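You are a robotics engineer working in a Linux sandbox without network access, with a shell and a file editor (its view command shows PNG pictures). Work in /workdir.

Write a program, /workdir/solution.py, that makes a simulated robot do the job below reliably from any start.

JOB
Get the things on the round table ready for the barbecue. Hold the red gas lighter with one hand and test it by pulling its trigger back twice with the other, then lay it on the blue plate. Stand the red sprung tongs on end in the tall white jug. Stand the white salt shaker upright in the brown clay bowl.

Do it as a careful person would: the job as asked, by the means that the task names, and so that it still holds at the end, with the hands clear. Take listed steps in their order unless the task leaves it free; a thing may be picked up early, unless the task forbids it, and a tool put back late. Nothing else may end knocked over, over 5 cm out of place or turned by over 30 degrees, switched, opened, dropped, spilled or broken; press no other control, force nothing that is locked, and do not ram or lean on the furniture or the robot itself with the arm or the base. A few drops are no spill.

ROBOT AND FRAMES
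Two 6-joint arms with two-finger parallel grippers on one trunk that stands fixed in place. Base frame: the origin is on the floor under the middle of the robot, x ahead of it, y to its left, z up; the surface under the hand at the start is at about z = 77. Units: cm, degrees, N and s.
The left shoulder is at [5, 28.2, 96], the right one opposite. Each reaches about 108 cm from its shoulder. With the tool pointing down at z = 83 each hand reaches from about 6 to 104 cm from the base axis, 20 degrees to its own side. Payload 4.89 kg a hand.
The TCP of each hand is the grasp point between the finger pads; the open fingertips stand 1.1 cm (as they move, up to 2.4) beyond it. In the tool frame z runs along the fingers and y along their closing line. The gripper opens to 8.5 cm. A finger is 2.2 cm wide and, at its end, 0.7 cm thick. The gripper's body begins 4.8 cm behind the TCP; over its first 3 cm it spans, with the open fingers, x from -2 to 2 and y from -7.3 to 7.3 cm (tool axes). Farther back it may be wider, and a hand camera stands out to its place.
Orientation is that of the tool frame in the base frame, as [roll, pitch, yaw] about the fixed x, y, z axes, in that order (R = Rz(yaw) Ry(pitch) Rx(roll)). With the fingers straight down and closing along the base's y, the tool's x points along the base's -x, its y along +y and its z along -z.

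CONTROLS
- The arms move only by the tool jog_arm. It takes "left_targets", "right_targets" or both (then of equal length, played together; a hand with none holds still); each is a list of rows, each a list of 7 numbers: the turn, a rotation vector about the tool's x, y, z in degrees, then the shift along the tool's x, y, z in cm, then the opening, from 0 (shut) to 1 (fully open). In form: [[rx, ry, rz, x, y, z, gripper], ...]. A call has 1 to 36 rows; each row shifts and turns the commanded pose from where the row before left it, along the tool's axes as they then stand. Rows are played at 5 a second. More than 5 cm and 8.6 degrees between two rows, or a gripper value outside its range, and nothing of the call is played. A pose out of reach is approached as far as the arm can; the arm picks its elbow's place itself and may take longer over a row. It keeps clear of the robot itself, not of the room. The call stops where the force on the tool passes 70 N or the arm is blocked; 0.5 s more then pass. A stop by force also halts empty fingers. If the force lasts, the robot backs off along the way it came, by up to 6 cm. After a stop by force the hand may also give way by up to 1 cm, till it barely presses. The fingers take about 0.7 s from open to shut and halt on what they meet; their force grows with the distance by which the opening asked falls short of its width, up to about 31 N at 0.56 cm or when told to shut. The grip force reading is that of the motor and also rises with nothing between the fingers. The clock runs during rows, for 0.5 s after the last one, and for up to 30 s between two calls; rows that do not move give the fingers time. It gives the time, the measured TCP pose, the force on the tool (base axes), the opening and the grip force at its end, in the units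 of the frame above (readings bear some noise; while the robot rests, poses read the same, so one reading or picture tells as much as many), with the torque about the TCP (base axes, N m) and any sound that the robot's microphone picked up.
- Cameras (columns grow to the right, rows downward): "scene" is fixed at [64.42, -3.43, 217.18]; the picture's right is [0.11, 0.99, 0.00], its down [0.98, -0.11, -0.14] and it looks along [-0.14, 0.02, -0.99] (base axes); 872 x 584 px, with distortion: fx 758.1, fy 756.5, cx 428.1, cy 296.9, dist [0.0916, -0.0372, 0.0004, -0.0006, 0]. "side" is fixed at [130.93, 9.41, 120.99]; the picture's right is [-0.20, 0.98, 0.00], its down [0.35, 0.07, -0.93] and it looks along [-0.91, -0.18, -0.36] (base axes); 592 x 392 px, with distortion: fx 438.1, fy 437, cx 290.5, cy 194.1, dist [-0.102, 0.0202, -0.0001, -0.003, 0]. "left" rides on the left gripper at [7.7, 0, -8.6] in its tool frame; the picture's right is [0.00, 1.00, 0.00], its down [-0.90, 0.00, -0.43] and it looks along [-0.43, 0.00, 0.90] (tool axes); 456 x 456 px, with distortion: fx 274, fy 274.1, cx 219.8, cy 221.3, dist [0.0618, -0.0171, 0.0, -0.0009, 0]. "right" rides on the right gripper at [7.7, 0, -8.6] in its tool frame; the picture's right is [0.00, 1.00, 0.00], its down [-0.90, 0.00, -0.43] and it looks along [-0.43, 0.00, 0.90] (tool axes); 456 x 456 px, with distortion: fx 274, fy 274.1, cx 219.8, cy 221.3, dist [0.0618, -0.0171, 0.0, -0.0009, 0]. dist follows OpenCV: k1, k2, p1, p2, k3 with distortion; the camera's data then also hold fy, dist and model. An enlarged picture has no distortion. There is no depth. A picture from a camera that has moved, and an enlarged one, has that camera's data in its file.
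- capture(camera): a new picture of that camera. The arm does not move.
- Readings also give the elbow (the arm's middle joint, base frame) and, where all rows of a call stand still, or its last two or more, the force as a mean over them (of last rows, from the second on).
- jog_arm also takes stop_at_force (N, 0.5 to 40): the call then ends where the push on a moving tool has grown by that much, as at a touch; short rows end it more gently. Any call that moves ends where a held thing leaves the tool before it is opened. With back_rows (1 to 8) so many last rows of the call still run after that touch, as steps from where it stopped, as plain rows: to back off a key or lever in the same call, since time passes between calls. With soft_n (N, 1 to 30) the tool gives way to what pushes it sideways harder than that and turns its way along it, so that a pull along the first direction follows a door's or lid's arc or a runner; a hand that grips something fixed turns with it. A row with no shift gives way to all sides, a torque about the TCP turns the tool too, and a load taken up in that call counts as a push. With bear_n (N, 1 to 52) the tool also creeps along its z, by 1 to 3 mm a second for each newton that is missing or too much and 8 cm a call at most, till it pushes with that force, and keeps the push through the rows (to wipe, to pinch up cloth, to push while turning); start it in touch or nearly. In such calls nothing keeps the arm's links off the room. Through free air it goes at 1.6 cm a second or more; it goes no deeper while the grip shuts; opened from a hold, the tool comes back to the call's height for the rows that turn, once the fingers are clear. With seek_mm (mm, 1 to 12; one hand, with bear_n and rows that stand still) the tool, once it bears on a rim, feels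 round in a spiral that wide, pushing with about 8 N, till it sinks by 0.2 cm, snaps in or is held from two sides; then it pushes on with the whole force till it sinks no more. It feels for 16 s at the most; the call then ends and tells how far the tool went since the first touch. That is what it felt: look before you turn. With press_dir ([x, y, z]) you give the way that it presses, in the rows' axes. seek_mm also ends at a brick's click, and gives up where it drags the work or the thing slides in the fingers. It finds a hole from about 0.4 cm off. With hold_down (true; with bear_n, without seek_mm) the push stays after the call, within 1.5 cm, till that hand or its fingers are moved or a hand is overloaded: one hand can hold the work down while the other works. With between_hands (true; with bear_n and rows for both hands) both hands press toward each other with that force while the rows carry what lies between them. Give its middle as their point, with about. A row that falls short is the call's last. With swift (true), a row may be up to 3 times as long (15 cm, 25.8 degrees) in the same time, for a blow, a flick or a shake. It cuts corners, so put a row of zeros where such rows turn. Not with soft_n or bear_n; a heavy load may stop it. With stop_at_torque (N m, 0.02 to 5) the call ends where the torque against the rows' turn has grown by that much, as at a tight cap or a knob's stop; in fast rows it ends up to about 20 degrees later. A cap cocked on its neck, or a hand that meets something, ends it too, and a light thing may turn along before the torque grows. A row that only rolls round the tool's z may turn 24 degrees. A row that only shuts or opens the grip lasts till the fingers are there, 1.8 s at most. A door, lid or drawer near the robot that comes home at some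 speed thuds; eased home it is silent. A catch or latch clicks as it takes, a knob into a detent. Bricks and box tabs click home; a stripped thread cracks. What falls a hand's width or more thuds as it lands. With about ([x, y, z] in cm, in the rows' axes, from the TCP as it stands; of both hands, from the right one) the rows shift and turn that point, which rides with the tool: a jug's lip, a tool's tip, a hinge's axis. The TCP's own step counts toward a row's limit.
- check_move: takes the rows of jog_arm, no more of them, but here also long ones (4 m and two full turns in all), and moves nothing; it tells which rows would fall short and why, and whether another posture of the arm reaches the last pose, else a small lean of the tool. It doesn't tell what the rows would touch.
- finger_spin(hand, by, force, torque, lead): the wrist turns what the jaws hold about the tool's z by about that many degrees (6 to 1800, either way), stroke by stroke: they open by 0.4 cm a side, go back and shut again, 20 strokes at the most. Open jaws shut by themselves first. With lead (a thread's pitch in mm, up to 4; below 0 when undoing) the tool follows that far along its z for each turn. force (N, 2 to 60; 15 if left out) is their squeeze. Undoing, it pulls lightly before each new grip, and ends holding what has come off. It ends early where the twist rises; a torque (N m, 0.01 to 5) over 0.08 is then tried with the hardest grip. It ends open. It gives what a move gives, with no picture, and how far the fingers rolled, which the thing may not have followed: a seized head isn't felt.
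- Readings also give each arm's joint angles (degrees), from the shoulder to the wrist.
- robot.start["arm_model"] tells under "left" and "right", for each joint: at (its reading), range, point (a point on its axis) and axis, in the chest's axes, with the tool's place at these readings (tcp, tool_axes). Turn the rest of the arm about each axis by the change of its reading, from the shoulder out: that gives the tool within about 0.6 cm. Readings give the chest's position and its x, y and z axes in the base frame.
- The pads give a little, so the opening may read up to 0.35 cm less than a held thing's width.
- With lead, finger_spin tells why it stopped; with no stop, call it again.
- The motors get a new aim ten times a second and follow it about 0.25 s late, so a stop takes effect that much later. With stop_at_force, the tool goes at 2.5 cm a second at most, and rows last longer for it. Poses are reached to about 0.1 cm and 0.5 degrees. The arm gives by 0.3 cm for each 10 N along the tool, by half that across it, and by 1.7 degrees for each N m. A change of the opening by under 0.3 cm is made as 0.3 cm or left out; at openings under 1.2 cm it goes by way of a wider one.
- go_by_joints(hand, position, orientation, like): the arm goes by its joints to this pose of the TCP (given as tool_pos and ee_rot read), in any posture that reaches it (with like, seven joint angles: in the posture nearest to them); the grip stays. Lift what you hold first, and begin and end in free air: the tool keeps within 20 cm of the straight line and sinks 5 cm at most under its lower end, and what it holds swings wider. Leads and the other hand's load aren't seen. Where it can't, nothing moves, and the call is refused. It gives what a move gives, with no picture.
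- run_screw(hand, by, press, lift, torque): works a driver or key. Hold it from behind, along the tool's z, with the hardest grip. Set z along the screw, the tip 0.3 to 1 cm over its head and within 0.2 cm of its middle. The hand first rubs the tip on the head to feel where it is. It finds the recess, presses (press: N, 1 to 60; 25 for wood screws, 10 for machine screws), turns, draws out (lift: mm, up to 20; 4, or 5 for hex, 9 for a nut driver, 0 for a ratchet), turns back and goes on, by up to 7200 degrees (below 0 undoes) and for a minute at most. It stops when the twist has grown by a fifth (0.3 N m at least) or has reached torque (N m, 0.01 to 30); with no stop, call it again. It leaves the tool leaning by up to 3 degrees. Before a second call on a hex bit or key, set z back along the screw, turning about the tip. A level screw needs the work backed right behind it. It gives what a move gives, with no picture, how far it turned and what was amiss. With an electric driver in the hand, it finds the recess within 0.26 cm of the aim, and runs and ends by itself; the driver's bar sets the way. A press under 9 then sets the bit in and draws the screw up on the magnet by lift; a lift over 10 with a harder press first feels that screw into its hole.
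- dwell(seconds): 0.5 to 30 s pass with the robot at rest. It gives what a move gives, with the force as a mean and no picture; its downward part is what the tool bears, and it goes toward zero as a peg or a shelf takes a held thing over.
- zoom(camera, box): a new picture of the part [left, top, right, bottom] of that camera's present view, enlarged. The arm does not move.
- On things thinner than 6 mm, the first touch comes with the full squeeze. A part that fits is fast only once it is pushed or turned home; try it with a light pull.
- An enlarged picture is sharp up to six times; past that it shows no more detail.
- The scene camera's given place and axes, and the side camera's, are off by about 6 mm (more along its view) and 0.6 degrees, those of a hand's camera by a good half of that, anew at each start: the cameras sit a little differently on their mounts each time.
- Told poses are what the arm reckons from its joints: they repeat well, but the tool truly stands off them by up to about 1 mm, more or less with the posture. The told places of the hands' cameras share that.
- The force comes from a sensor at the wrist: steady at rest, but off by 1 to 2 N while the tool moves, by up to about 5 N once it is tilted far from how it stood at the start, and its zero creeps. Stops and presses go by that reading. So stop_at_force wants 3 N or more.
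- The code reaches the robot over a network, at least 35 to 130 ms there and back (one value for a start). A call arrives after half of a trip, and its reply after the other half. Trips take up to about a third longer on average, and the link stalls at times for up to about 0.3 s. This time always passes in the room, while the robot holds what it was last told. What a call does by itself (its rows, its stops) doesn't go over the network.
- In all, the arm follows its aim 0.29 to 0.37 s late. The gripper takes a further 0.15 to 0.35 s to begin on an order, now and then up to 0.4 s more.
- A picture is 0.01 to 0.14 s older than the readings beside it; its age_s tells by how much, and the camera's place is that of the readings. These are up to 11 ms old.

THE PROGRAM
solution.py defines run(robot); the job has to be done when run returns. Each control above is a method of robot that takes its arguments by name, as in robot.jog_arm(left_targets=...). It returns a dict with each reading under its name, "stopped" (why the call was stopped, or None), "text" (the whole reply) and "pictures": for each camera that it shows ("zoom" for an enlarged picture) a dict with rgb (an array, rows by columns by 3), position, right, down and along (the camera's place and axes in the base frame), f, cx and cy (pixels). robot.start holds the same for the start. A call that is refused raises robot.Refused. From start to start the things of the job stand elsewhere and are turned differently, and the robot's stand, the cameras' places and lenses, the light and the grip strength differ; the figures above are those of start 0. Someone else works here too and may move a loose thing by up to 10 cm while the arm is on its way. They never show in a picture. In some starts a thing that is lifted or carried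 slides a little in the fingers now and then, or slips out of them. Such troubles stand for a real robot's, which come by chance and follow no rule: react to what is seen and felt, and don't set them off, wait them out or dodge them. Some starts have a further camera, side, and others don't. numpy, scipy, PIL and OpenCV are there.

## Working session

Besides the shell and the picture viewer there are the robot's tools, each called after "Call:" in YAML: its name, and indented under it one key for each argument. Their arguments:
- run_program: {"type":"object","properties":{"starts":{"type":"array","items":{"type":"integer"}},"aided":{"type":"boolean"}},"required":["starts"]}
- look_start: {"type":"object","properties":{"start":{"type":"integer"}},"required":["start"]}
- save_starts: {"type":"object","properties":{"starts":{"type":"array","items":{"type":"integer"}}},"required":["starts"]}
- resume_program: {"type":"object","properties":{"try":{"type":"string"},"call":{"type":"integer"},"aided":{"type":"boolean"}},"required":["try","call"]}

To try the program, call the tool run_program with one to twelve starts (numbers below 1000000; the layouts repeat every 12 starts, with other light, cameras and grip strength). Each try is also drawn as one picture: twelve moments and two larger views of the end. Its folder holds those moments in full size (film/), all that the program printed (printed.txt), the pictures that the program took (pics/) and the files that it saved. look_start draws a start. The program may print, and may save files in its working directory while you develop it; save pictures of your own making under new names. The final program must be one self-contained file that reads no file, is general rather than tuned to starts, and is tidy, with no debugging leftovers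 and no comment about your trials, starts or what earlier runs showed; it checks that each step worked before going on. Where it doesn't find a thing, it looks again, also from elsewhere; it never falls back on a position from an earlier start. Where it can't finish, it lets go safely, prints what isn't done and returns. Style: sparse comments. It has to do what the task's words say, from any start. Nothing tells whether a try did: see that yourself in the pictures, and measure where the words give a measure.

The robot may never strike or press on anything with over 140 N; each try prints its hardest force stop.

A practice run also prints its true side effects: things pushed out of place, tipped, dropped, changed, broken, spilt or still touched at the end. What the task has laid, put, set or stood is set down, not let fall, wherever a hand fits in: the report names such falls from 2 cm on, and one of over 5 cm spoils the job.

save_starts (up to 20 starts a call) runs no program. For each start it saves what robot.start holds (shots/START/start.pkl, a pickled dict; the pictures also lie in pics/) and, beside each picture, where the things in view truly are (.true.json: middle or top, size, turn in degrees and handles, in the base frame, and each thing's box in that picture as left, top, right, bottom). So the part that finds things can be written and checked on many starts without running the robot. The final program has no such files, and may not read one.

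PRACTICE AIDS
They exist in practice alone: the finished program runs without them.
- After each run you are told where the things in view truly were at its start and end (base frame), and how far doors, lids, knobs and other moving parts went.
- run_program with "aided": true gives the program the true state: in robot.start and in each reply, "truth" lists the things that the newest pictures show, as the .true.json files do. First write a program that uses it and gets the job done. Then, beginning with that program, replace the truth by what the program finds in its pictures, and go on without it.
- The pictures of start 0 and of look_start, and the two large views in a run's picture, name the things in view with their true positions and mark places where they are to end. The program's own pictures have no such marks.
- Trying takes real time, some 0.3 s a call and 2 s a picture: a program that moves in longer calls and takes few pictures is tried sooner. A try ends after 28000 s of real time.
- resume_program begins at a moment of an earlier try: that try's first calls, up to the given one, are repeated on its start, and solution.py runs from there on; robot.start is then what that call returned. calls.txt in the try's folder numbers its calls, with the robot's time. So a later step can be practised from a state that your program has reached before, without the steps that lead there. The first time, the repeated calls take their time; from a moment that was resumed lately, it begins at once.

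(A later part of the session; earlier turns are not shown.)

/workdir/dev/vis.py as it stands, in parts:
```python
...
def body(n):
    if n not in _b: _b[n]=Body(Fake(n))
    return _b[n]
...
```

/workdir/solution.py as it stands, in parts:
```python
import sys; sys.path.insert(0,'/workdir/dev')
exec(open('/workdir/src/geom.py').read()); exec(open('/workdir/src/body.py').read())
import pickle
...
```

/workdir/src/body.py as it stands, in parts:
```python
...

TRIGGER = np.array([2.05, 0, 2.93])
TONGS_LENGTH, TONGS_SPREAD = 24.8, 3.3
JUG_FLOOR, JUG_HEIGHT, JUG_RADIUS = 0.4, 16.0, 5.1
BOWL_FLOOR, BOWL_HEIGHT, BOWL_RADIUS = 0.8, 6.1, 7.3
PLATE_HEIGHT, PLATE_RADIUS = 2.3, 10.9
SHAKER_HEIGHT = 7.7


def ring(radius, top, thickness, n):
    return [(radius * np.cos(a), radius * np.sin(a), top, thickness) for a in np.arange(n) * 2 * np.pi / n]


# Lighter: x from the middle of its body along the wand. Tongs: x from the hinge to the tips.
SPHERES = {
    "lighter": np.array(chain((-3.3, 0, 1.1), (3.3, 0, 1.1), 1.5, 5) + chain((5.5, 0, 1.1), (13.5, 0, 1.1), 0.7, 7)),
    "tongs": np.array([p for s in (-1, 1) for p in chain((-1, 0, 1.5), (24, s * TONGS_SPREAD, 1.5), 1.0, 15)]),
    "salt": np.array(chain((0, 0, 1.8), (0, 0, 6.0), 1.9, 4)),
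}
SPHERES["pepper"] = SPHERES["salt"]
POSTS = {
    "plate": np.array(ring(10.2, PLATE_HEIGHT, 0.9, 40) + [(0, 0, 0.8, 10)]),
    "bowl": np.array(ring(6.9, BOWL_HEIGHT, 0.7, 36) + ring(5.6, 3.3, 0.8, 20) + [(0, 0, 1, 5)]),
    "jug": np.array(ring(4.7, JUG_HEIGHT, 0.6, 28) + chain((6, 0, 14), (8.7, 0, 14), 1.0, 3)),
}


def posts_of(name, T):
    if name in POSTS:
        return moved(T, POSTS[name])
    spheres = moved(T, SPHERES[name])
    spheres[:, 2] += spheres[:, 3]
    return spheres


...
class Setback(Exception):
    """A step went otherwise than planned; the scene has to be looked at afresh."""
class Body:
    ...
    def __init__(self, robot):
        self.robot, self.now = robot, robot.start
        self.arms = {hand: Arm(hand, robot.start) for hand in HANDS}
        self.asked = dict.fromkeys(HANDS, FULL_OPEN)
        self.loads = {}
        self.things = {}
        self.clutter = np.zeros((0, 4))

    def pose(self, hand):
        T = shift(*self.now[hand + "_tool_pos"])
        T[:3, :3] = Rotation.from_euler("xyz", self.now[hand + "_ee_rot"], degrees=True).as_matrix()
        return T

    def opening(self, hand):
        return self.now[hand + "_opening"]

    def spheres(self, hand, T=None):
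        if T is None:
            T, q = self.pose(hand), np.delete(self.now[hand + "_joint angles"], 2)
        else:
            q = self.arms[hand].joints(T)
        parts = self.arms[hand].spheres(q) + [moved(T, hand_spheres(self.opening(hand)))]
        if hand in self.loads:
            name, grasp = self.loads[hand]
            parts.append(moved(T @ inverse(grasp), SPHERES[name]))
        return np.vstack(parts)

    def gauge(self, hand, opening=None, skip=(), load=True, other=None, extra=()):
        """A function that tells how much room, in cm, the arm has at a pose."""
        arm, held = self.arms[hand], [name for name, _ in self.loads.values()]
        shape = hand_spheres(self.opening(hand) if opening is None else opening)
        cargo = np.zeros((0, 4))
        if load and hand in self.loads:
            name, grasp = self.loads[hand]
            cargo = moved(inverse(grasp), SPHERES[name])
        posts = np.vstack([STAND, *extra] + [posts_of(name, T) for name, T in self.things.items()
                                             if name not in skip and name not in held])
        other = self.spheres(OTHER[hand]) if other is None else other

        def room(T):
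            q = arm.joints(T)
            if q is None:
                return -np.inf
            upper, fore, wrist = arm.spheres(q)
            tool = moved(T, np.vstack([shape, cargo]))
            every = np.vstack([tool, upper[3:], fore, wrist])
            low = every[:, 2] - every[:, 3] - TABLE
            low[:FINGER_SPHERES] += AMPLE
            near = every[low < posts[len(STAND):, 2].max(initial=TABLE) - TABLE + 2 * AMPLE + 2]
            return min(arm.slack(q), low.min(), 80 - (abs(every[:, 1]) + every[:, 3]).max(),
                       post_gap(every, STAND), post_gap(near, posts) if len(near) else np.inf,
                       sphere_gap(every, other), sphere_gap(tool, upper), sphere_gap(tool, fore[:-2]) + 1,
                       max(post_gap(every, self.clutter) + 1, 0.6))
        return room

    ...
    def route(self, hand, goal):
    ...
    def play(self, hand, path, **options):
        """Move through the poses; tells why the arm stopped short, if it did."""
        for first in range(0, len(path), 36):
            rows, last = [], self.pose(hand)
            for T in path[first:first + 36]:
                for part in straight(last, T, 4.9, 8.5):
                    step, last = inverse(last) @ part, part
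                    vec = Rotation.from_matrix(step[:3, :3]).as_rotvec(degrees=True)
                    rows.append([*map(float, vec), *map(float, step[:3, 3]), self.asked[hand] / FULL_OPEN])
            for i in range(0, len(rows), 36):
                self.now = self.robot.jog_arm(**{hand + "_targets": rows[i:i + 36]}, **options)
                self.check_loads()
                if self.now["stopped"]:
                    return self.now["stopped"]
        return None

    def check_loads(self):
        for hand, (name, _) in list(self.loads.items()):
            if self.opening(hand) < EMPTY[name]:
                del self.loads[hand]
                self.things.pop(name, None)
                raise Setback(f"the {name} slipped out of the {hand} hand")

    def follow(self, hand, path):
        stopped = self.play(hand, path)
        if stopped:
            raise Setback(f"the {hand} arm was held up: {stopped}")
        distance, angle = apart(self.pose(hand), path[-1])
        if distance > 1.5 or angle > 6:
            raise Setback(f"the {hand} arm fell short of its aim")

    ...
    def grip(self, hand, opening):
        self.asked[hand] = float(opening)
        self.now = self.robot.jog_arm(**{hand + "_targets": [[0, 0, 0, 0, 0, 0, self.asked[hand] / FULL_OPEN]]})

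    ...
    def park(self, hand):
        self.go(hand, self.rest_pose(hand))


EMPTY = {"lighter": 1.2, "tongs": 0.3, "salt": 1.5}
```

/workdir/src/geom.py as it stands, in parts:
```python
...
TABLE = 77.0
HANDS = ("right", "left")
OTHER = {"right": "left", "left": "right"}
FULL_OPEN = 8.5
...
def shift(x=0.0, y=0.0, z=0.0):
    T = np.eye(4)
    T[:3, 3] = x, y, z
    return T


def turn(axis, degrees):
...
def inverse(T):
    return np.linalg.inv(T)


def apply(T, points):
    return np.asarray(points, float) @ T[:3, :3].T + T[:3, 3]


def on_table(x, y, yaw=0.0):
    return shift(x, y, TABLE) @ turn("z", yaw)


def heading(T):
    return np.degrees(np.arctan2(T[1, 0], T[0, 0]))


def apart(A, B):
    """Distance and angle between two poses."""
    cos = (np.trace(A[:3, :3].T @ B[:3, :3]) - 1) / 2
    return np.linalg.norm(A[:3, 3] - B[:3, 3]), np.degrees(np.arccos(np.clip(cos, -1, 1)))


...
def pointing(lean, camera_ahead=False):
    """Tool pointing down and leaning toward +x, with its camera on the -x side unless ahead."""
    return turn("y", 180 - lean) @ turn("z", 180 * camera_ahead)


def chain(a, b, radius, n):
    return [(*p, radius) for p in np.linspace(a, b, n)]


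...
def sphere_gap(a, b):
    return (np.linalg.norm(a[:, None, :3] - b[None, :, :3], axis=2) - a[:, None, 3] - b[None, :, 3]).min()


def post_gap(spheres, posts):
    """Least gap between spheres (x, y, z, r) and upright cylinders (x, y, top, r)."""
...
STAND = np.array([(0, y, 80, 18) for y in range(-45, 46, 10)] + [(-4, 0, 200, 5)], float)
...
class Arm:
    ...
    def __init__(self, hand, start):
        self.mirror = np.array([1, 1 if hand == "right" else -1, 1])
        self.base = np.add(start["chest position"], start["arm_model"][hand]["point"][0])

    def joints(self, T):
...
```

```bash
cd /workdir && python3 - <<'E'
s=open('src/body.py').read()
a=s.index("TRIGGER =");b=s.index("def posts_of")
s=s[:a]+'''TRIGGER = np.array([2.05, 0, 2.93])
TONGS_LENGTH = 24.5
JUG_FLOOR, JUG_HEIGHT = 0.4, 16.0
BOWL_FLOOR, BOWL_HEIGHT = 0.5, 6.1
PLATE_FLOOR, PLATE_HEIGHT = 1.0, 2.3
RADIUS = {"table": 55.0, "plate": 10.8, "bowl": 7.2, "jug": 5.1}
HEIGHT = {"table": 0.0, "plate": PLATE_HEIGHT, "bowl": BOWL_HEIGHT, "jug": JUG_HEIGHT}
WIDTH = {"lighter": (2.0, 3.0), "tongs": (0.7, 2.2), "salt": (3.0, 4.2)}


def ring(radius, top, thickness, n):
    return [(radius * np.cos(a), radius * np.sin(a), top, thickness) for a in np.arange(n) * 2 * np.pi / n]


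# A thing's origin is under it. Lighter: x from the middle of its body along the wand.
# Tongs: x from the start of the red sleeves to the tips. Jug: x toward the handle.
SPHERES = {
    "lighter": np.array(chain((-3.3, 0, 1.1), (3.3, 0, 1.1), 1.5, 5) + chain((5.5, 0, 1.1), (13.5, 0, 1.1), 0.7, 7)),
    "tongs": np.array([p for s in (-1, 1) for p in chain((-2.7, 0, 1.5), (23.5, s * 3.3, 1.5), 1.0, 16)]),
    "salt": np.array(chain((0, 0, 1.8), (0, 0, 6.0), 1.9, 4)),
}
SPHERES["pepper"] = SPHERES["salt"]
POSTS = {
    "plate": np.array(ring(10.2, PLATE_HEIGHT, 0.9, 40) + [(0, 0, 0.8, 10)]),
    "bowl": np.array(ring(6.9, BOWL_HEIGHT, 0.7, 36) + ring(5.6, 3.3, 0.8, 20) + [(0, 0, 1, 5)]),
    "jug": np.array(ring(4.7, JUG_HEIGHT, 0.6, 28) + chain((6, 0, 14), (8.7, 0, 14), 1.0, 3)),
    "standing tongs": np.array([(0, 0, 28.5, 6.5)]),
}


'''+s[b:]
s=s.replace('''

EMPTY = {"lighter": 1.2, "tongs": 0.3, "salt": 1.5}''','')
s=s.replace("self.opening(hand) < EMPTY[name]","self.opening(hand) < WIDTH[name][0] / 2")
s=s.replace("max(post_gap(every, self.clutter) + 1, 0.6))","max(post_gap(every, self.clutter), 0.2))")
s=s.replace('''        self.clutter = np.zeros((0, 4))
''','''        self.clutter = np.zeros((0, 4))
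        self.heard = ""
''')
s=s.replace('''                self.now = self.robot.jog_arm(**{hand + "_targets": rows[i:i + 36]}, **options)
                self.check_loads()
                if self.now["stopped"]:''','''                self.jog(hand, rows[i:i + 36], **options)
                if self.now["stopped"]:''')
s=s.replace('''    def check_loads(self):
        for hand, (name, _) in list(self.loads.items()):
            if self.opening(hand) < WIDTH[name][0] / 2:
                del self.loads[hand]
                self.things.pop(name, None)
                raise Setback(f"the {name} slipped out of the {hand} hand")
''','''    def jog(self, hand, rows, **options):
        try:
            self.now = self.robot.jog_arm(**{hand + "_targets": rows}, **options)
        except self.robot.Refused as refusal:
            raise Setback(f"a move was refused: {refusal}") from refusal
        self.heard += str(self.now.get("heard") or "")
        for holder, (name, _) in list(self.loads.items()):
            if self.opening(holder) < WIDTH[name][0] / 2:
                del self.loads[holder]
                self.things.pop(name, None)
                raise Setback(f"the {name} slipped out of the {holder} hand")
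''')
s=s.replace('''        self.now = self.robot.jog_arm(**{hand + "_targets": [[0, 0, 0, 0, 0, 0, self.asked[hand] / FULL_OPEN]]})''','''        self.jog(hand, [[0, 0, 0, 0, 0, 0, self.asked[hand] / FULL_OPEN]])''')
s=s.replace('''    def gauge(self, hand, opening=None, skip=(), load=True, other=None, extra=()):
        """A function that tells how much room, in cm, the arm has at a pose."""
        arm, held = self.arms[hand], [name for name, _ in self.loads.values()]
''','''    def posts(self, skip=()):
        held = [name for name, _ in self.loads.values()]
        return np.vstack([STAND] + [posts_of(name, T) for name, T in self.things.items() if name not in (*skip, *held)])

    def gauge(self, hand, opening=None, skip=(), load=True, other=None):
        """A function that tells how much room, in cm, the arm has at a pose."""
        arm, posts = self.arms[hand], self.posts(skip)
''')
s=s.replace('''        posts = np.vstack([STAND, *extra] + [posts_of(name, T) for name, T in self.things.items()
                                             if name not in skip and name not in held])
''','')
open('src/body.py','w').write(s.rstrip()+'\n')

s=open('src/geom.py').read()
s=s.replace('''def apart(A, B):''','''def bearing(vector):
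    return np.degrees(np.arctan2(vector[1], vector[0]))


def apart(A, B):''')
open('src/geom.py','w').write(s)
E
cat > src/view.py <<'E'


# ---------------------------------------------------------------- pictures

BALL = np.array([p / np.linalg.norm(p) for p in np.array(list(itertools.product((-1, -0.4, 0.4, 1), repeat=3)))
                 if abs(p).max() == 1])


def ramp(values, low, high):
    return np.clip((values - low) / (high - low), 0, 1)


def blur(image, sigma):
    return cv2.GaussianBlur(image, (0, 0), sigma)


def match(image, kernel):
    return cv2.filter2D(image, -1, np.float32(kernel), borderType=cv2.BORDER_CONSTANT)


def grid(centre, half, step, z):
    """Points of a level square; rows run along y and columns along x."""
    ticks = np.arange(-round(half / step), round(half / step) + 1) * step
    x, y = np.meshgrid(centre[0] + ticks, centre[1] + ticks)
    return np.dstack([x, y, np.full_like(x, z)])


def within(points, centre, reach):
    return np.hypot(points[..., 0] - centre[0], points[..., 1] - centre[1]) <= reach


def peaks(score, spacing, count):
    score = score.copy()
    for _ in range(count):
        i = np.unravel_index(score.argmax(), score.shape)
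        yield score[i], i
        cv2.circle(score, i[::-1], int(spacing), 0, -1)


def climb(score, start, steps, rounds=4):
    """Pattern search for the best parameters, halving the steps in each round."""
    x, steps = np.array(start, float), np.array(steps, float)
    best, unit = score(x), np.eye(len(x))
    moves = [*unit, *-unit] + [a * u + b * v for u, v in itertools.combinations(unit, 2) for a in (-1, 1) for b in (-1, 1)]
    for _ in range(rounds):
        for _ in range(30):
            last = best
            for move in moves:
                value = score(x + move * steps)
                if value > best:
                    best, x = value, x + move * steps
            if best == last:
                break
        steps = steps / 2
    return best, x


class View:
    """An undistorted picture with its colour maps; `clear` is 0 where the robot may be in the way."""

    def __init__(self, picture, robot_spheres=(), offset=0.0):
        self.position, self.f = np.add(picture["position"], offset), picture["f"]
        K = np.array([[self.f, 0, picture["cx"]], [0, picture.get("fy") or self.f, picture["cy"]], [0, 0, 1]])
        axes = np.array([picture[key] for key in ("right", "down", "along")], float)
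        self.matrix = K @ np.column_stack([axes, -axes @ self.position])
        rgb = np.asarray(picture["rgb"], np.float32)
        self.shape = rgb.shape[:2]
        self.clear = np.ones(self.shape, np.float32)
        if picture.get("dist") is not None:
            rgb, self.clear = (cv2.undistort(i, K, np.array(picture["dist"], float)) for i in (rgb, self.clear))
            self.clear = np.float32(self.clear > 0.99)
        for *centre, radius in robot_spheres:
            if (centre - self.position) @ axes[2] > radius + 0.5:
                self.paint(self.clear, centre + 1.1 * radius * BALL, 0)
        r, g, b = cv2.split(rgb)
        self.white, self.green = rgb.min(axis=2), g
        self.grey = np.log(rgb.mean(axis=2) + 15)
        self.red = (r - g - 1.5 * np.maximum(g - b - 0.05 * r, 0)) / np.minimum(18 + 1.5 * g, 50)
        self.tints = {
            "table": ramp(r - g, 2, 8) * ramp(g, 90, 60),
            "plate": ramp((b - r) / (b + 30), 0.08, 0.25),
            "bowl": ramp(r - b, 28, 42) * ramp(g - b, 2, 8) * ramp((r - g) / (abs(r - b) + 1), 0.45, 0.6),
            "jug": ramp(self.white, 40, 80) * ramp((g - r) / (g + 30), -0.06, -0.01) * ramp(g - b, -20, -10),
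            "wood": ramp((g - b) / (g + 20), 0.15, 0.3),
        }

    def pixels(self, points):
        p = np.asarray(points) @ self.matrix[:, :3].T + self.matrix[:, 3]
        return np.where(p[..., 2:] > 0.5, p[..., :2] / np.maximum(p[..., 2:], 0.5), -1e4)

    def paint(self, image, points, value, origin=(0, 0)):
        """Fill the outline of a convex body."""
        uv = self.pixels(points)
        uv = uv[abs(uv).max(axis=1) < 5000]
        if len(uv) > 2:
            cv2.fillConvexPoly(image, cv2.convexHull(np.int32((uv - origin) * 16)), value, cv2.LINE_AA, 4)

    def sample(self, image, points):
        uv = np.float32(self.pixels(points))
        return cv2.remap(image, uv.reshape(-1, *uv.shape[-2:]), None, cv2.INTER_LINEAR).reshape(uv.shape[:-1])

    def scale(self, point):
        """Pixels to a centimetre."""
        return self.f / np.linalg.norm(point - self.position)

    def tilt(self, points):
        """Angle between straight down and the line of sight."""
        sight = self.position - points
        return np.degrees(np.arccos(sight[..., 2] / np.linalg.norm(sight, axis=-1)))


def mount_error(view, tool):
    """How far a hand's camera sits off its told place, judged by the grey edges of the fully open pads."""
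    rim = [(4.4, z, 1, 0) for z in np.linspace(-2.45, 0.9, 8)] + \
          [(4.95, z, -1, 0) for z in np.linspace(-2.45, -0.3, 8)] + \
          [(y, -2.65, 0, 1) for y in np.linspace(4.5, 4.85, 8)]
    rim = np.array([(1.1, s * y, z, 0, s * dy, dz) for s in (-1, 1) for y, z, dy, dz in rim])

    def contrast(offsets, width):
        points = rim[:, :3] - np.reshape(offsets, (-1, 1, 3))
        inner, outer = (view.sample(view.grey, apply(tool, points + s * width * rim[:, 3:])) for s in (1, -1))
        edges = np.tanh(2 * (inner - outer)).reshape(len(points), 6, 8).mean(axis=2)
        return np.sort(edges, axis=1) @ [2, 2, 1, 1, 1, 1] / 8

    coarse = np.array(list(itertools.product(np.linspace(-1.2, 1.2, 21), repeat=3)))
    return climb(lambda offset: contrast(offset, 0.06)[0], coarse[contrast(coarse, 0.12).argmax()], [0.08] * 3)


# ---------------------------------------------------------------- finding round things

def roundness(view, points, radius):
    """How far the edges about each point of a level grid run along a circle of this radius."""
    step = points[0, 1, 0] - points[0, 0, 0]
    clear = cv2.erode(view.sample(view.clear, points), np.ones((5, 5)))
    grey = blur(view.sample(view.grey, points), 1.0)
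    slope = cv2.Sobel(grey, -1, 1, 0) + 1j * cv2.Sobel(grey, -1, 0, 1)
    edges = clear * slope ** 2 / (abs(slope) ** 2 + 0.3 ** 2)
    offsets = grid((0, 0), radius + 4 * step, step, 0) @ (1, 1j, 0)
    circle = np.exp(-0.5 * ((abs(offsets) - radius) / (1.1 * step)) ** 2)
    circle /= circle.sum()
    along = circle * np.exp(2j * np.angle(offsets))
    agreement = match(edges.real, along.real) + match(edges.imag, along.imag)
    return np.maximum(agreement, 0) / np.maximum(match(clear, circle), 0.6)


def find_rim(view, name, centre, reach):
    """Score and pose of the table, plate, bowl or jug: a level circle filled with its tint."""
    radius = RADIUS[name]
    step = max(radius / 50, 0.15)
    points = grid(centre, reach + radius + 1, step, TABLE + HEIGHT[name])
    clear = view.sample(view.clear, points)
    inside = abs(abs(grid((0, 0), radius, step, 0) @ (1, 1j, 0)) / radius - 0.83) < 0.14
    inside = inside / inside.sum()
    filled = match(view.sample(view.tints[name], points) * clear, inside) / np.maximum(match(clear, inside), 0.6)
    score, i = next(peaks(roundness(view, points, radius) * filled * within(points, centre, reach), 0, 1))
    return score, on_table(*points[i][:2])


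def with_handle(views, jug):
    """The jug's pose, turned to where a bright bar stands out from it."""
    bar = np.array([(x, y, JUG_HEIGHT - 2.3) for y in (0, -1.7, 1.7) for x in np.linspace(6, 8.6, 6)])
    poses = [on_table(*jug[:2, 3], yaw) for yaw in range(0, 360, 4)]
    points, score = np.array([apply(T, bar) for T in poses]), 0
    for view in views:
        middle, left, right = np.split(view.sample(view.grey, points), 3, axis=1)
        ridge = np.tanh(2 * (middle - np.maximum(left, right))) * ramp(view.sample(view.white, points)[:, :6], 50, 90)
        score = score + np.maximum(ridge.mean(axis=1), 0) * view.sample(view.clear, points).min(axis=1)
    return poses[np.argmax(score)]


def find_shakers(view, centre, reach, floor=0.0):
    """Score, pose and name of all that looks like an upright shaker with a round metal cap."""
    points = grid(centre, reach + 2, 0.11, TABLE + floor + 6.9)
    top = cv2.dilate(roundness(view, points + (0, 0, 0.85), 0.72), np.ones((3, 3)))
    caps = np.sqrt(roundness(view, points, 1.55) * top) * within(points, centre, reach)
    for score, i in peaks(caps, 9, 25):
        T = shift(z=floor) @ on_table(*points[i][:2], bearing(view.position - points[i]))

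        def shade(radius, height, angles=(-60, -30, 0, 30, 60), image=view.grey):
            spots = [apply(T @ turn("z", angle), (radius, 0, height)) for angle in angles]
            return view.sample(image, spots)

        cone = shade(1.2, 7.25)
        band = np.sort(np.tanh(3 * (cone - shade(1.6, 6.4))))[:4].mean() if view.tilt(points[i]) > 15 else 0.5
        sides = np.tanh([4 * abs(shade(1.35, z, (-90, 90)) - shade(2.15, z, (-90, 90))) for z in (2, 3.5, 5, 7)]).mean()
        metal = ramp(shade(0.4, 7.75, image=view.white).mean(), 30, 70) * ramp(shade(1.2, 7.25, image=view.red).mean(), 0.8, 0.4)
        pale = np.median([shade(1.65, 5.3), shade(1.7, 4.4)]) - np.median(cone) > -0.75
        score *= np.sqrt(max(band, 0)) * (1 + sides) / 2 * metal * shade(1.6, 6.4, image=view.clear).mean()
        yield score, shift(*T[:3, 3]), "salt" if pale else "pepper"


def find_clutter(views, table, known):
    """Posts for whatever else stands on the table: unlike glare, it is bright from every side."""
    step = 0.5
    points = grid(table, RADIUS["table"], step, TABLE + 2)
    solid, wood = within(points, table, RADIUS["table"] - 5), np.zeros(points.shape[:2])
    for view in views:
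        hidden = (view.sample(view.clear, points) < 0.99) | (view.tilt(points) > 65)
        bright = cv2.morphologyEx(np.uint8(view.sample(view.green, points) > 60), cv2.MORPH_CLOSE, np.ones((9, 9)))
        solid &= hidden | (bright > 0)
        wood = np.maximum(wood, view.sample(view.tints["wood"], points))
    for x, y, _, radius in known:
        solid &= ~within(points, (x, y), radius + 2)
    count, labels = cv2.connectedComponents(cv2.morphologyEx(np.uint8(solid), cv2.MORPH_OPEN, np.ones((7, 7))))
    posts = np.zeros((0, 4))
    for label in range(1, count):
        height = 6 if wood[labels == label].mean() > 0.5 else 12.5
        spots = points[::3, ::3][labels[::3, ::3] == label]
        posts = np.vstack([posts, [(x, y, TABLE + height, 1.5) for x, y, _ in spots]])
    return posts


# ---------------------------------------------------------------- finding red things

def box(x, y, z):
    return list(itertools.product(x, y, z))


def disc(x, radius, z):
    return np.array([(x + px, py, pz) for px, py, *_ in ring(radius, 0, 0, 12) for pz in z])


def tongs_parts(spread):
    def arm(side, outline):
        return np.array([(x, side * np.interp(x, (-1.5, TONGS_LENGTH), (0.62, spread)) + t, 1.5 + s * z)
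                         for x, z in outline for s in (-1, 1) for t in (-0.22, 0.22)])
    sleeve, paddle = [(0.4, 0.9), (14.4, 0.9)], [(19.4, 0.5), (21.8, 1.45), (23.4, 1.4), (TONGS_LENGTH, 0.5)]
    hinge = [disc(-1.55, 0.8, (2.4, 2.8)), disc(-1.55, 0.8, (0, 0.4)), disc(-2.85, 0.8, (1.15, 1.45))]
    return [arm(side, outline) for side in (-1, 1) for outline in (sleeve, paddle)] + hinge


RED_PARTS = {
    "lighter": [np.array(box((-4.5, 4.5), (-1.0, 1.0), (0.25, 1.95)) + box((-4.2, 4.2), (-1.3, 1.3), (0.25, 1.95))
                         + box((-4.2, 4.2), (-1.0, 1.0), (0, 2.2)))],
    "tongs": tongs_parts(3.45),
    "shut tongs": tongs_parts(0.25),
}
BUTTON = disc(TRIGGER[0], 0.65, (2.2, TRIGGER[2] - 0.05))


class Outline:
    """Compares the red parts of a thing, at poses near T, with what is red in a view."""

    def __init__(self, view, model, T):
        self.view, self.model = view, model
        points = apply(T, np.vstack(RED_PARTS[model]))
        uv = view.pixels((points[:, None] + 4 * BALL[::5]).reshape(-1, 3))
        low = np.clip(uv.min(axis=0), 0, np.subtract(view.shape[::-1], 2)).astype(int)
        high = np.clip(uv.max(axis=0), low + 2, view.shape[::-1]).astype(int)
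        self.origin, window = low, (slice(low[1], high[1]), slice(low[0], high[0]))
        self.red = ramp(view.red[window], 0.75, 1.25)
        self.weight = np.maximum(view.clear[window], self.red)
        self.evidence = (2 * self.red - 1) * self.weight

    def mask(self, T):
        mask = np.zeros(self.red.shape, np.uint8)
        for part in RED_PARTS[self.model]:
            self.view.paint(mask, apply(T, part), 255, self.origin)
        if self.model == "lighter" and apply(inverse(T), self.view.position)[2] > 2.2:
            self.view.paint(mask, apply(T, BUTTON), 0, self.origin)
        return mask / np.float32(255)

    def gain(self, T):
        return float(np.vdot(self.mask(T), self.evidence))

    def overlap(self, T):
        """Shared area over joint area, in and closely round the outline."""
        mask = self.mask(T)
        size = 2 * int(np.clip(0.8 * self.view.scale(T[:3, 3]), 2, 15)) + 1
        around = cv2.dilate(mask, np.ones((size, size))) * self.weight
        joint = (np.maximum(mask, self.red) * around).sum()
        return float((np.minimum(mask, self.red) * around).sum() / max(joint, 0.4 * mask.sum(), 20))


def fit_red(views, model, pose_at, steps):
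    """Overlap and pose of the best fit among the poses pose_at(*parameters), sought from zero on."""
    start = np.zeros(len(steps))
    outlines = [Outline(view, model, pose_at(*start)) for view in views]
    T = pose_at(*climb(lambda x: sum(outline.gain(pose_at(*x)) for outline in outlines), start, steps)[1])
    return min(outline.overlap(T) for outline in outlines), T


def fit_lying(view, model, T):
    middle = shift(*apply(T, np.vstack(RED_PARTS[model]).mean(axis=0)))
    return fit_red([view], model, lambda x, y, a: middle @ shift(x, y) @ turn("z", a) @ inverse(middle) @ T, (0.4, 0.4, 3))


def fit_held(views, model, T, tool):
    """Overlap and pose of a held thing that may have slid or swivelled between the pads."""
    pads = tool @ shift(z=1.0)

    def fit(guess):
        return fit_red(views, model, lambda x, z, a: pads @ shift(x, 0, z) @ turn("y", guess + a) @ inverse(pads) @ T,
                       (0.4, 0.4, 4))
    return max(map(fit, range(-72, 73, 12)), key=lambda found: found[0] - apart(found[1], T)[1] / 2000)


def find_red(view, model, centre, reach, rest):
    """Overlap and pose of the lighter or the tongs near the centre; `rest` is how it lies on the table."""
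    step = 0.3
    parts = [apply(rest, part) for part in RED_PARTS[model]]
    low, high = np.vstack(parts).min(axis=0), np.vstack(parts).max(axis=0)
    middle, half = (low + high) / 2, int((high - low)[0] / 2 / step) + 8
    points = grid(centre, reach + half * step, step, TABLE + middle[2] + 0.5)
    red = blur(ramp(view.sample(view.red, points), 0.6, 1.5), 1.0)
    best, angle = np.zeros(red.shape), np.zeros(red.shape)
    for yaw in range(0, 360, 5 if model == "tongs" else 10):
        mask = np.zeros((2 * half + 1,) * 2, np.float32)
        for part in parts:
            uv = apply(turn("z", yaw), part - middle)[:, :2] / step + half
            cv2.fillConvexPoly(mask, cv2.convexHull(np.int32(uv * 16)), 1, cv2.LINE_8, 4)
        flank = cv2.dilate(mask, np.ones((11, 11))) - cv2.dilate(mask, np.ones((5, 5)))
        score = match(red, mask / mask.sum() - flank / flank.sum())
        angle[score > best] = yaw
        best = np.maximum(best, score)
    fits = [fit_lying(view, model, on_table(*points[i][:2], angle[i] + flip) @ shift(*-middle[:2]) @ rest)
            for score, i in peaks(best * within(points, centre, reach), 4 / step, 3) if score > 0.2
            for flip in (0, 180)]
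    return max(fits, key=lambda fit: fit[0], default=(0.0, None))
E
cat > src/eyes.py <<'E'


# ---------------------------------------------------------------- looking

SURE = {"plate": 0.25, "bowl": 0.35, "jug": 0.35, "lighter": 0.65, "tongs": 0.5, "salt": 0.25, "pepper": 0.25}
MIDDLE = {"plate": (0, 0, 2), "bowl": (0, 0, 6), "jug": (0, 0, 16), "lighter": (0, 0, 2), "tongs": (11, 0, 1.5),
          "salt": (0, 0, 5)}
SIGHT = shift(7.7, 0, -8.6) @ turn("y", -20)


class Eyes(Body):
    """Keeps track of where the things are."""

    def __init__(self, robot):
        super().__init__(robot)
        self.mounts = dict.fromkeys(HANDS, (0.5, np.zeros(3)))
        self.table = np.array([80.0, 0.0])
        self.clutter = np.array([(*self.table, TABLE + JUG_HEIGHT, 70)])

    def view(self, camera):
        picture, offset = self.robot.capture(camera=camera)["pictures"][camera], 0.0
        if camera in HANDS:
            tool = self.pose(camera)
            if self.mounts[camera][0] < 0.85 and self.opening(camera) > FULL_OPEN - 0.1:
                self.mounts[camera] = max(self.mounts[camera], mount_error(View(picture), tool), key=lambda m: m[0])
            offset = tool[:3, :3] @ self.mounts[camera][1]
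        return View(picture, np.vstack([self.spheres(hand, load=False) for hand in HANDS]), offset)

    def make_room(self, hand):
        if OTHER[hand] not in self.loads:
            self.park(OTHER[hand])

    def vantages(self, hand, target, tilt, distance, bearings=None, skip=(), other=None):
        """Tool poses from which the camera sees the target, the best first; `tilt` is from straight down."""
        arm, room = self.arms[hand], self.gauge(hand, other=other)
        here, posts = arm.joints(self.pose(hand)), self.posts(skip)
        other = self.spheres(OTHER[hand], load=False)
        if bearings is None:
            bearings = [(bearing(target - arm.base) + off, abs(off) / 100) for off in (0, -35, 35, -70, 70)]
        options = []
        for (yaw, cost), more, far, ahead in itertools.product(bearings, (0, -12, 12, 24), (1, 1.25, 1.6), (False, True)):
            eye = shift(*target) @ turn("z", yaw) @ pointing(tilt + more, ahead) @ shift(z=-distance * far)
            q = arm.joints(eye @ inverse(SIGHT))
            if q is not None:
                travel = 0 if here is None else abs(q - here).max() / 400
                options.append((cost + abs(more) / 30 + 2 * (far - 1) + travel, len(options), eye))
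        chosen = []
        for _, _, eye in sorted(options):
            line = np.array(chain(eye[:3, 3], target + 7 * -eye[:3, 2], 1.5, 12))
            if all(np.linalg.norm(eye[:3, 3] - place) > 14 for place in chosen) and room(eye @ inverse(SIGHT)) > 2 \
                    and post_gap(line, posts) > 0 and sphere_gap(line[:-1], other) > 0:
                chosen.append(eye[:3, 3])
                yield eye @ inverse(SIGHT)

    def views_of(self, hand, target, tilt, distance, count, **options):
        """Views of the target from up to so many sides, taken one by one."""
        for T in itertools.islice(self.vantages(hand, target, tilt, distance, **options), count + 2):
            path = self.route(hand, T)
            if path is not None:
                self.follow(hand, path)
                yield self.view(hand)
                count -= 1
                if not count:
                    return

    def overviews(self):
        """Views that together cover the table, taken one by one."""
        free = [hand for hand in HANDS if hand not in self.loads]
        for hand in free:
            self.park(hand)
        yield self.view("scene")
        for hand in free:
            for x, y, tilt in ((-15, 22, 15), (18, 24, 40), (20, -8, 35)):
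                self.make_room(hand)
                aim = np.array([*self.table + (x, -y * self.arms[hand].mirror[1]), TABLE])
                yield from self.views_of(hand, aim, tilt, 52, 1, skip=list(self.things))

    def spot(self, view, name, centre, reach):
        """Score and pose of the thing in a view; the pose is None unless it is sure."""
        if name in RADIUS:
            score, T = find_rim(view, name, centre, reach)
        elif name in RED_PARTS:
            score, T = find_red(view, name, centre, reach, np.eye(4))
            if T is not None and "plate" in self.things and within(T[:3, 3], self.things["plate"][:3, 3], 8):
                score, T = fit_lying(view, name, shift(z=PLATE_FLOOR) @ T)
        else:
            vessels = [(self.things[n][:3, 3], RADIUS[n] + 1) for n in RADIUS if n in self.things]
            found = [(score, T) for score, T, kind in find_shakers(view, centre, reach)
                     if kind == name and not any(within(T[:3, 3], *vessel) for vessel in vessels)]
            score, T = max(found, key=lambda f: f[0], default=(0.0, None))
        if score < SURE[name] or not within(T[:3, 3], self.table, RADIUS["table"] + 3):
            return score, None
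        return score, with_handle([view], T) if name == "jug" else T

    def survey(self):
        """Find the table and all that is on it."""
        views = []
        for hand in HANDS:
            self.view(hand)
            self.park(hand)
        for view in self.overviews():
            views.append(view)
            if len(views) == 1:
                self.table = find_rim(view, "table", self.table, 45)[1][:2, 3]
        for name in SURE:
            found = [self.spot(view, name, self.table, RADIUS["table"]) for view in views]
            found = [(score * (1 if i else 0.7), T) for i, (score, T) in enumerate(found) if T is not None]

            def support(candidate):
                return candidate[0] + sum(score for score, T in found if apart(T, candidate[1])[0] < 3.5)
            if found:
                self.things[name] = max(found, key=support)[1]
        if "jug" in self.things:
            self.things["jug"] = with_handle(views, self.things["jug"])
        self.clutter = find_clutter(views, self.table, self.posts())

    def nearest_hands(self, name):
        return sorted((hand for hand in HANDS if hand not in self.loads),
                      key=lambda hand: np.linalg.norm(self.things[name][:3, 3] - self.arms[hand].base))

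    def close_look(self, name, hand=None):
        middle = apply(self.things[name], MIDDLE[name])
        hand = hand or self.nearest_hands(name)[0]
        self.make_room(hand)
        for view in self.views_of(hand, middle, 33 if name == "salt" else 12, 28 if name == "jug" else 35, 2, skip=[name]):
            T = self.spot(view, name, middle, 13)[1]
            if T is not None:
                if name == "jug" and apart(T, self.things[name])[0] < 2.5:
                    T[:3, :3] = self.things[name][:3, :3]
                self.things[name] = T
                return True
        return False

    def locate(self, name, hand=None):
        """Fix a thing's pose by a close look, searching the table if it isn't where it was."""
        if name in self.things and self.close_look(name, hand):
            return
        self.things.pop(name, None)
        for view in self.overviews():
            T = self.spot(view, name, self.table, RADIUS["table"])[1]
            if T is not None:
                self.things[name] = T
                if self.close_look(name):
                    return
                del self.things[name]
        raise Setback(f"the {name} is nowhere to be seen")
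E
python3 - <<'E'
s=open('/workdir/src/body.py').read()
s=s.replace("def spheres(self, hand, T=None):","def spheres(self, hand, T=None, load=True):").replace('''        if hand in self.loads:
            name, grasp = self.loads[hand]
            parts''','''        if load and hand in self.loads:
            name, grasp = self.loads[hand]
            parts''')
open('/workdir/src/body.py','w').write(s)
E
cat > dev/spy.py <<'E'


import pickle as _pk, time as _tm
_NAMES={'gas lighter':'lighter','tongs':'tongs','salt shaker':'salt','pepper shaker':'pepper','enamel plate':'plate','clay bowl':'bowl','jug':'jug'}
_logf=open('log.txt','w')
def log(*a):
    print(*[np.round(x,2) if isinstance(x,(np.ndarray,float,np.floating)) else x for x in a],file=_logf,flush=True)
def _true_pose(t):
    n=_NAMES[t['name']];T=on_table(*t['centre'][:2],t['yaw'])
    return T@shift({'lighter':-4.75,'tongs':-11.4,'jug':-2.15}.get(n,0),-1.55*(n=='tongs'))
class Spy:
    def __init__(s,robot):
        s.r=robot;s.start=robot.start;s.Refused=robot.Refused;s.truth={};s.n=0;s.body=None;s.note(robot.start,'start')
    def note(s,r,what):
        for t in r.get('truth') or []:
            if 'centre' in t:
                n=t['name'];old=s.truth.get(n)
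                held={l[0]:(h,l[1]) for h,l in s.body.loads.items()} if s.body else {}
                if old and _NAMES.get(n) not in held and n!='lighter trigger' and np.linalg.norm(np.subtract(old['centre'],t['centre']))>0.3:
                    log('   ** MOVED',n,old['centre'],old['yaw'],'->',t['centre'],t['yaw'],t['tilt'],'call',s.n,what)
                s.truth[n]=t
                if _NAMES.get(n) in held and 'left_tool_pos' in r:
                    h,g=held[_NAMES[n]]
                    T=shift(*r[h+'_tool_pos']);T[:3,:3]=Rotation.from_euler('xyz',r[h+'_ee_rot'],degrees=True).as_matrix();O=T@inverse(g)
                    log('   held',n,apply(inverse(O),t['centre']),'tilt',t['tilt'],'believed',np.degrees(np.arccos(np.clip(O[2,2],-1,1))).round(),'z',t['foot_top_z'],'open',r[h+'_opening'],r[h+'_gripper_force'],'t',r['time_s'],'call',s.n)
        if r.get('heard'): log('   heard',r['heard'],'call',s.n,s.truth.get('lighter trigger',{}).get('now'))
        if r.get('stopped'): log('   stopped:',r['stopped'][:70],'call',s.n)
    def __getattr__(s,k):
        f=getattr(s.r,k)
        def g(**kw):
            r=f(**kw);s.n+=1;s.note(r,k)
            if k in('capture','zoom'):
                c=dict(list(r['pictures'].values())[0]);c['png']=cv2.imencode('.png',c.pop('rgb'))[1]
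                b=s.body;rec=dict(kind=k,camera=kw['camera'],pic=c,truth={n:dict(t) for n,t in s.truth.items()},seen=[t['name'] for t in r.get('truth') or []],call=s.n,
                    now={a:v for a,v in b.now.items() if a not in('pictures','truth','text')},loads=dict(b.loads),things=dict(b.things),mounts=dict(b.mounts),clutter=b.clutter,table=b.table)
                with open('data.pkl','ab') as fh: _pk.dump(rec,fh)
            return r
        return g
    def errors(s,names=None):
        o=[]
        for n,t in s.truth.items():
            m=_NAMES.get(n)
            if m and (names is None or m in names):
                if m not in s.body.things: o.append(f'{m} MISSING');continue
                D=inverse(_true_pose(t))@s.body.things[m];o.append(f'{m} {D[0,3]:.1f} {D[1,3]:.1f}'+(f' {heading(D):.0f}' if m in('lighter','tongs','jug') else ''))
        return ' | '.join(o)
def _trace(cls,name,after=None):
    f=getattr(cls,name)
    def g(self,*a,**k):
        args=[x for x in a if isinstance(x,(str,int,float))];t0=_tm.process_time()
        try: r=f(self,*a,**k)
        except Setback as e: log(name,args,'SETBACK',e,'call',self.robot.n);raise
        log(name,args,after(self,a,r) if after else '','call',self.robot.n,'t',self.now['time_s'],'cpu',round(_tm.process_time()-t0,1));return r
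    setattr(cls,name,g)
E
cat > dev/build.py <<'E'
import sys
parts=['geom','body','view','eyes','job']
code=''.join(open(f'/workdir/src/{p}.py').read() for p in parts if __import__('os').path.exists(f'/workdir/src/{p}.py'))
if len(sys.argv)>1: code+=open('/workdir/dev/spy.py').read()+open(f'/workdir/dev/{sys.argv[1]}.py').read()
compile(code,'solution.py','exec');open('/workdir/solution.py','w').write(code);print(code.count('\n'),'lines')
E
cat > dev/d_survey.py <<'E'
_trace(Eyes,'survey',lambda s,a,r:(s.table,s.mounts,s.robot.errors()))
_trace(Eyes,'spot',lambda s,a,r:(round(float(r[0]),2),None if r[1] is None else r[1][:2,3].round(1)))
_trace(Eyes,'locate',lambda s,a,r:s.robot.errors([a[0]]))
def run(robot):
    spy=Spy(robot);e=Eyes(spy);spy.body=e;e.survey()
    for n in ('salt',):
        try: e.locate(n)
        except Setback: pass
    print(spy.errors())
E
python3 dev/build.py d_survey
```

```text
942 lines
```

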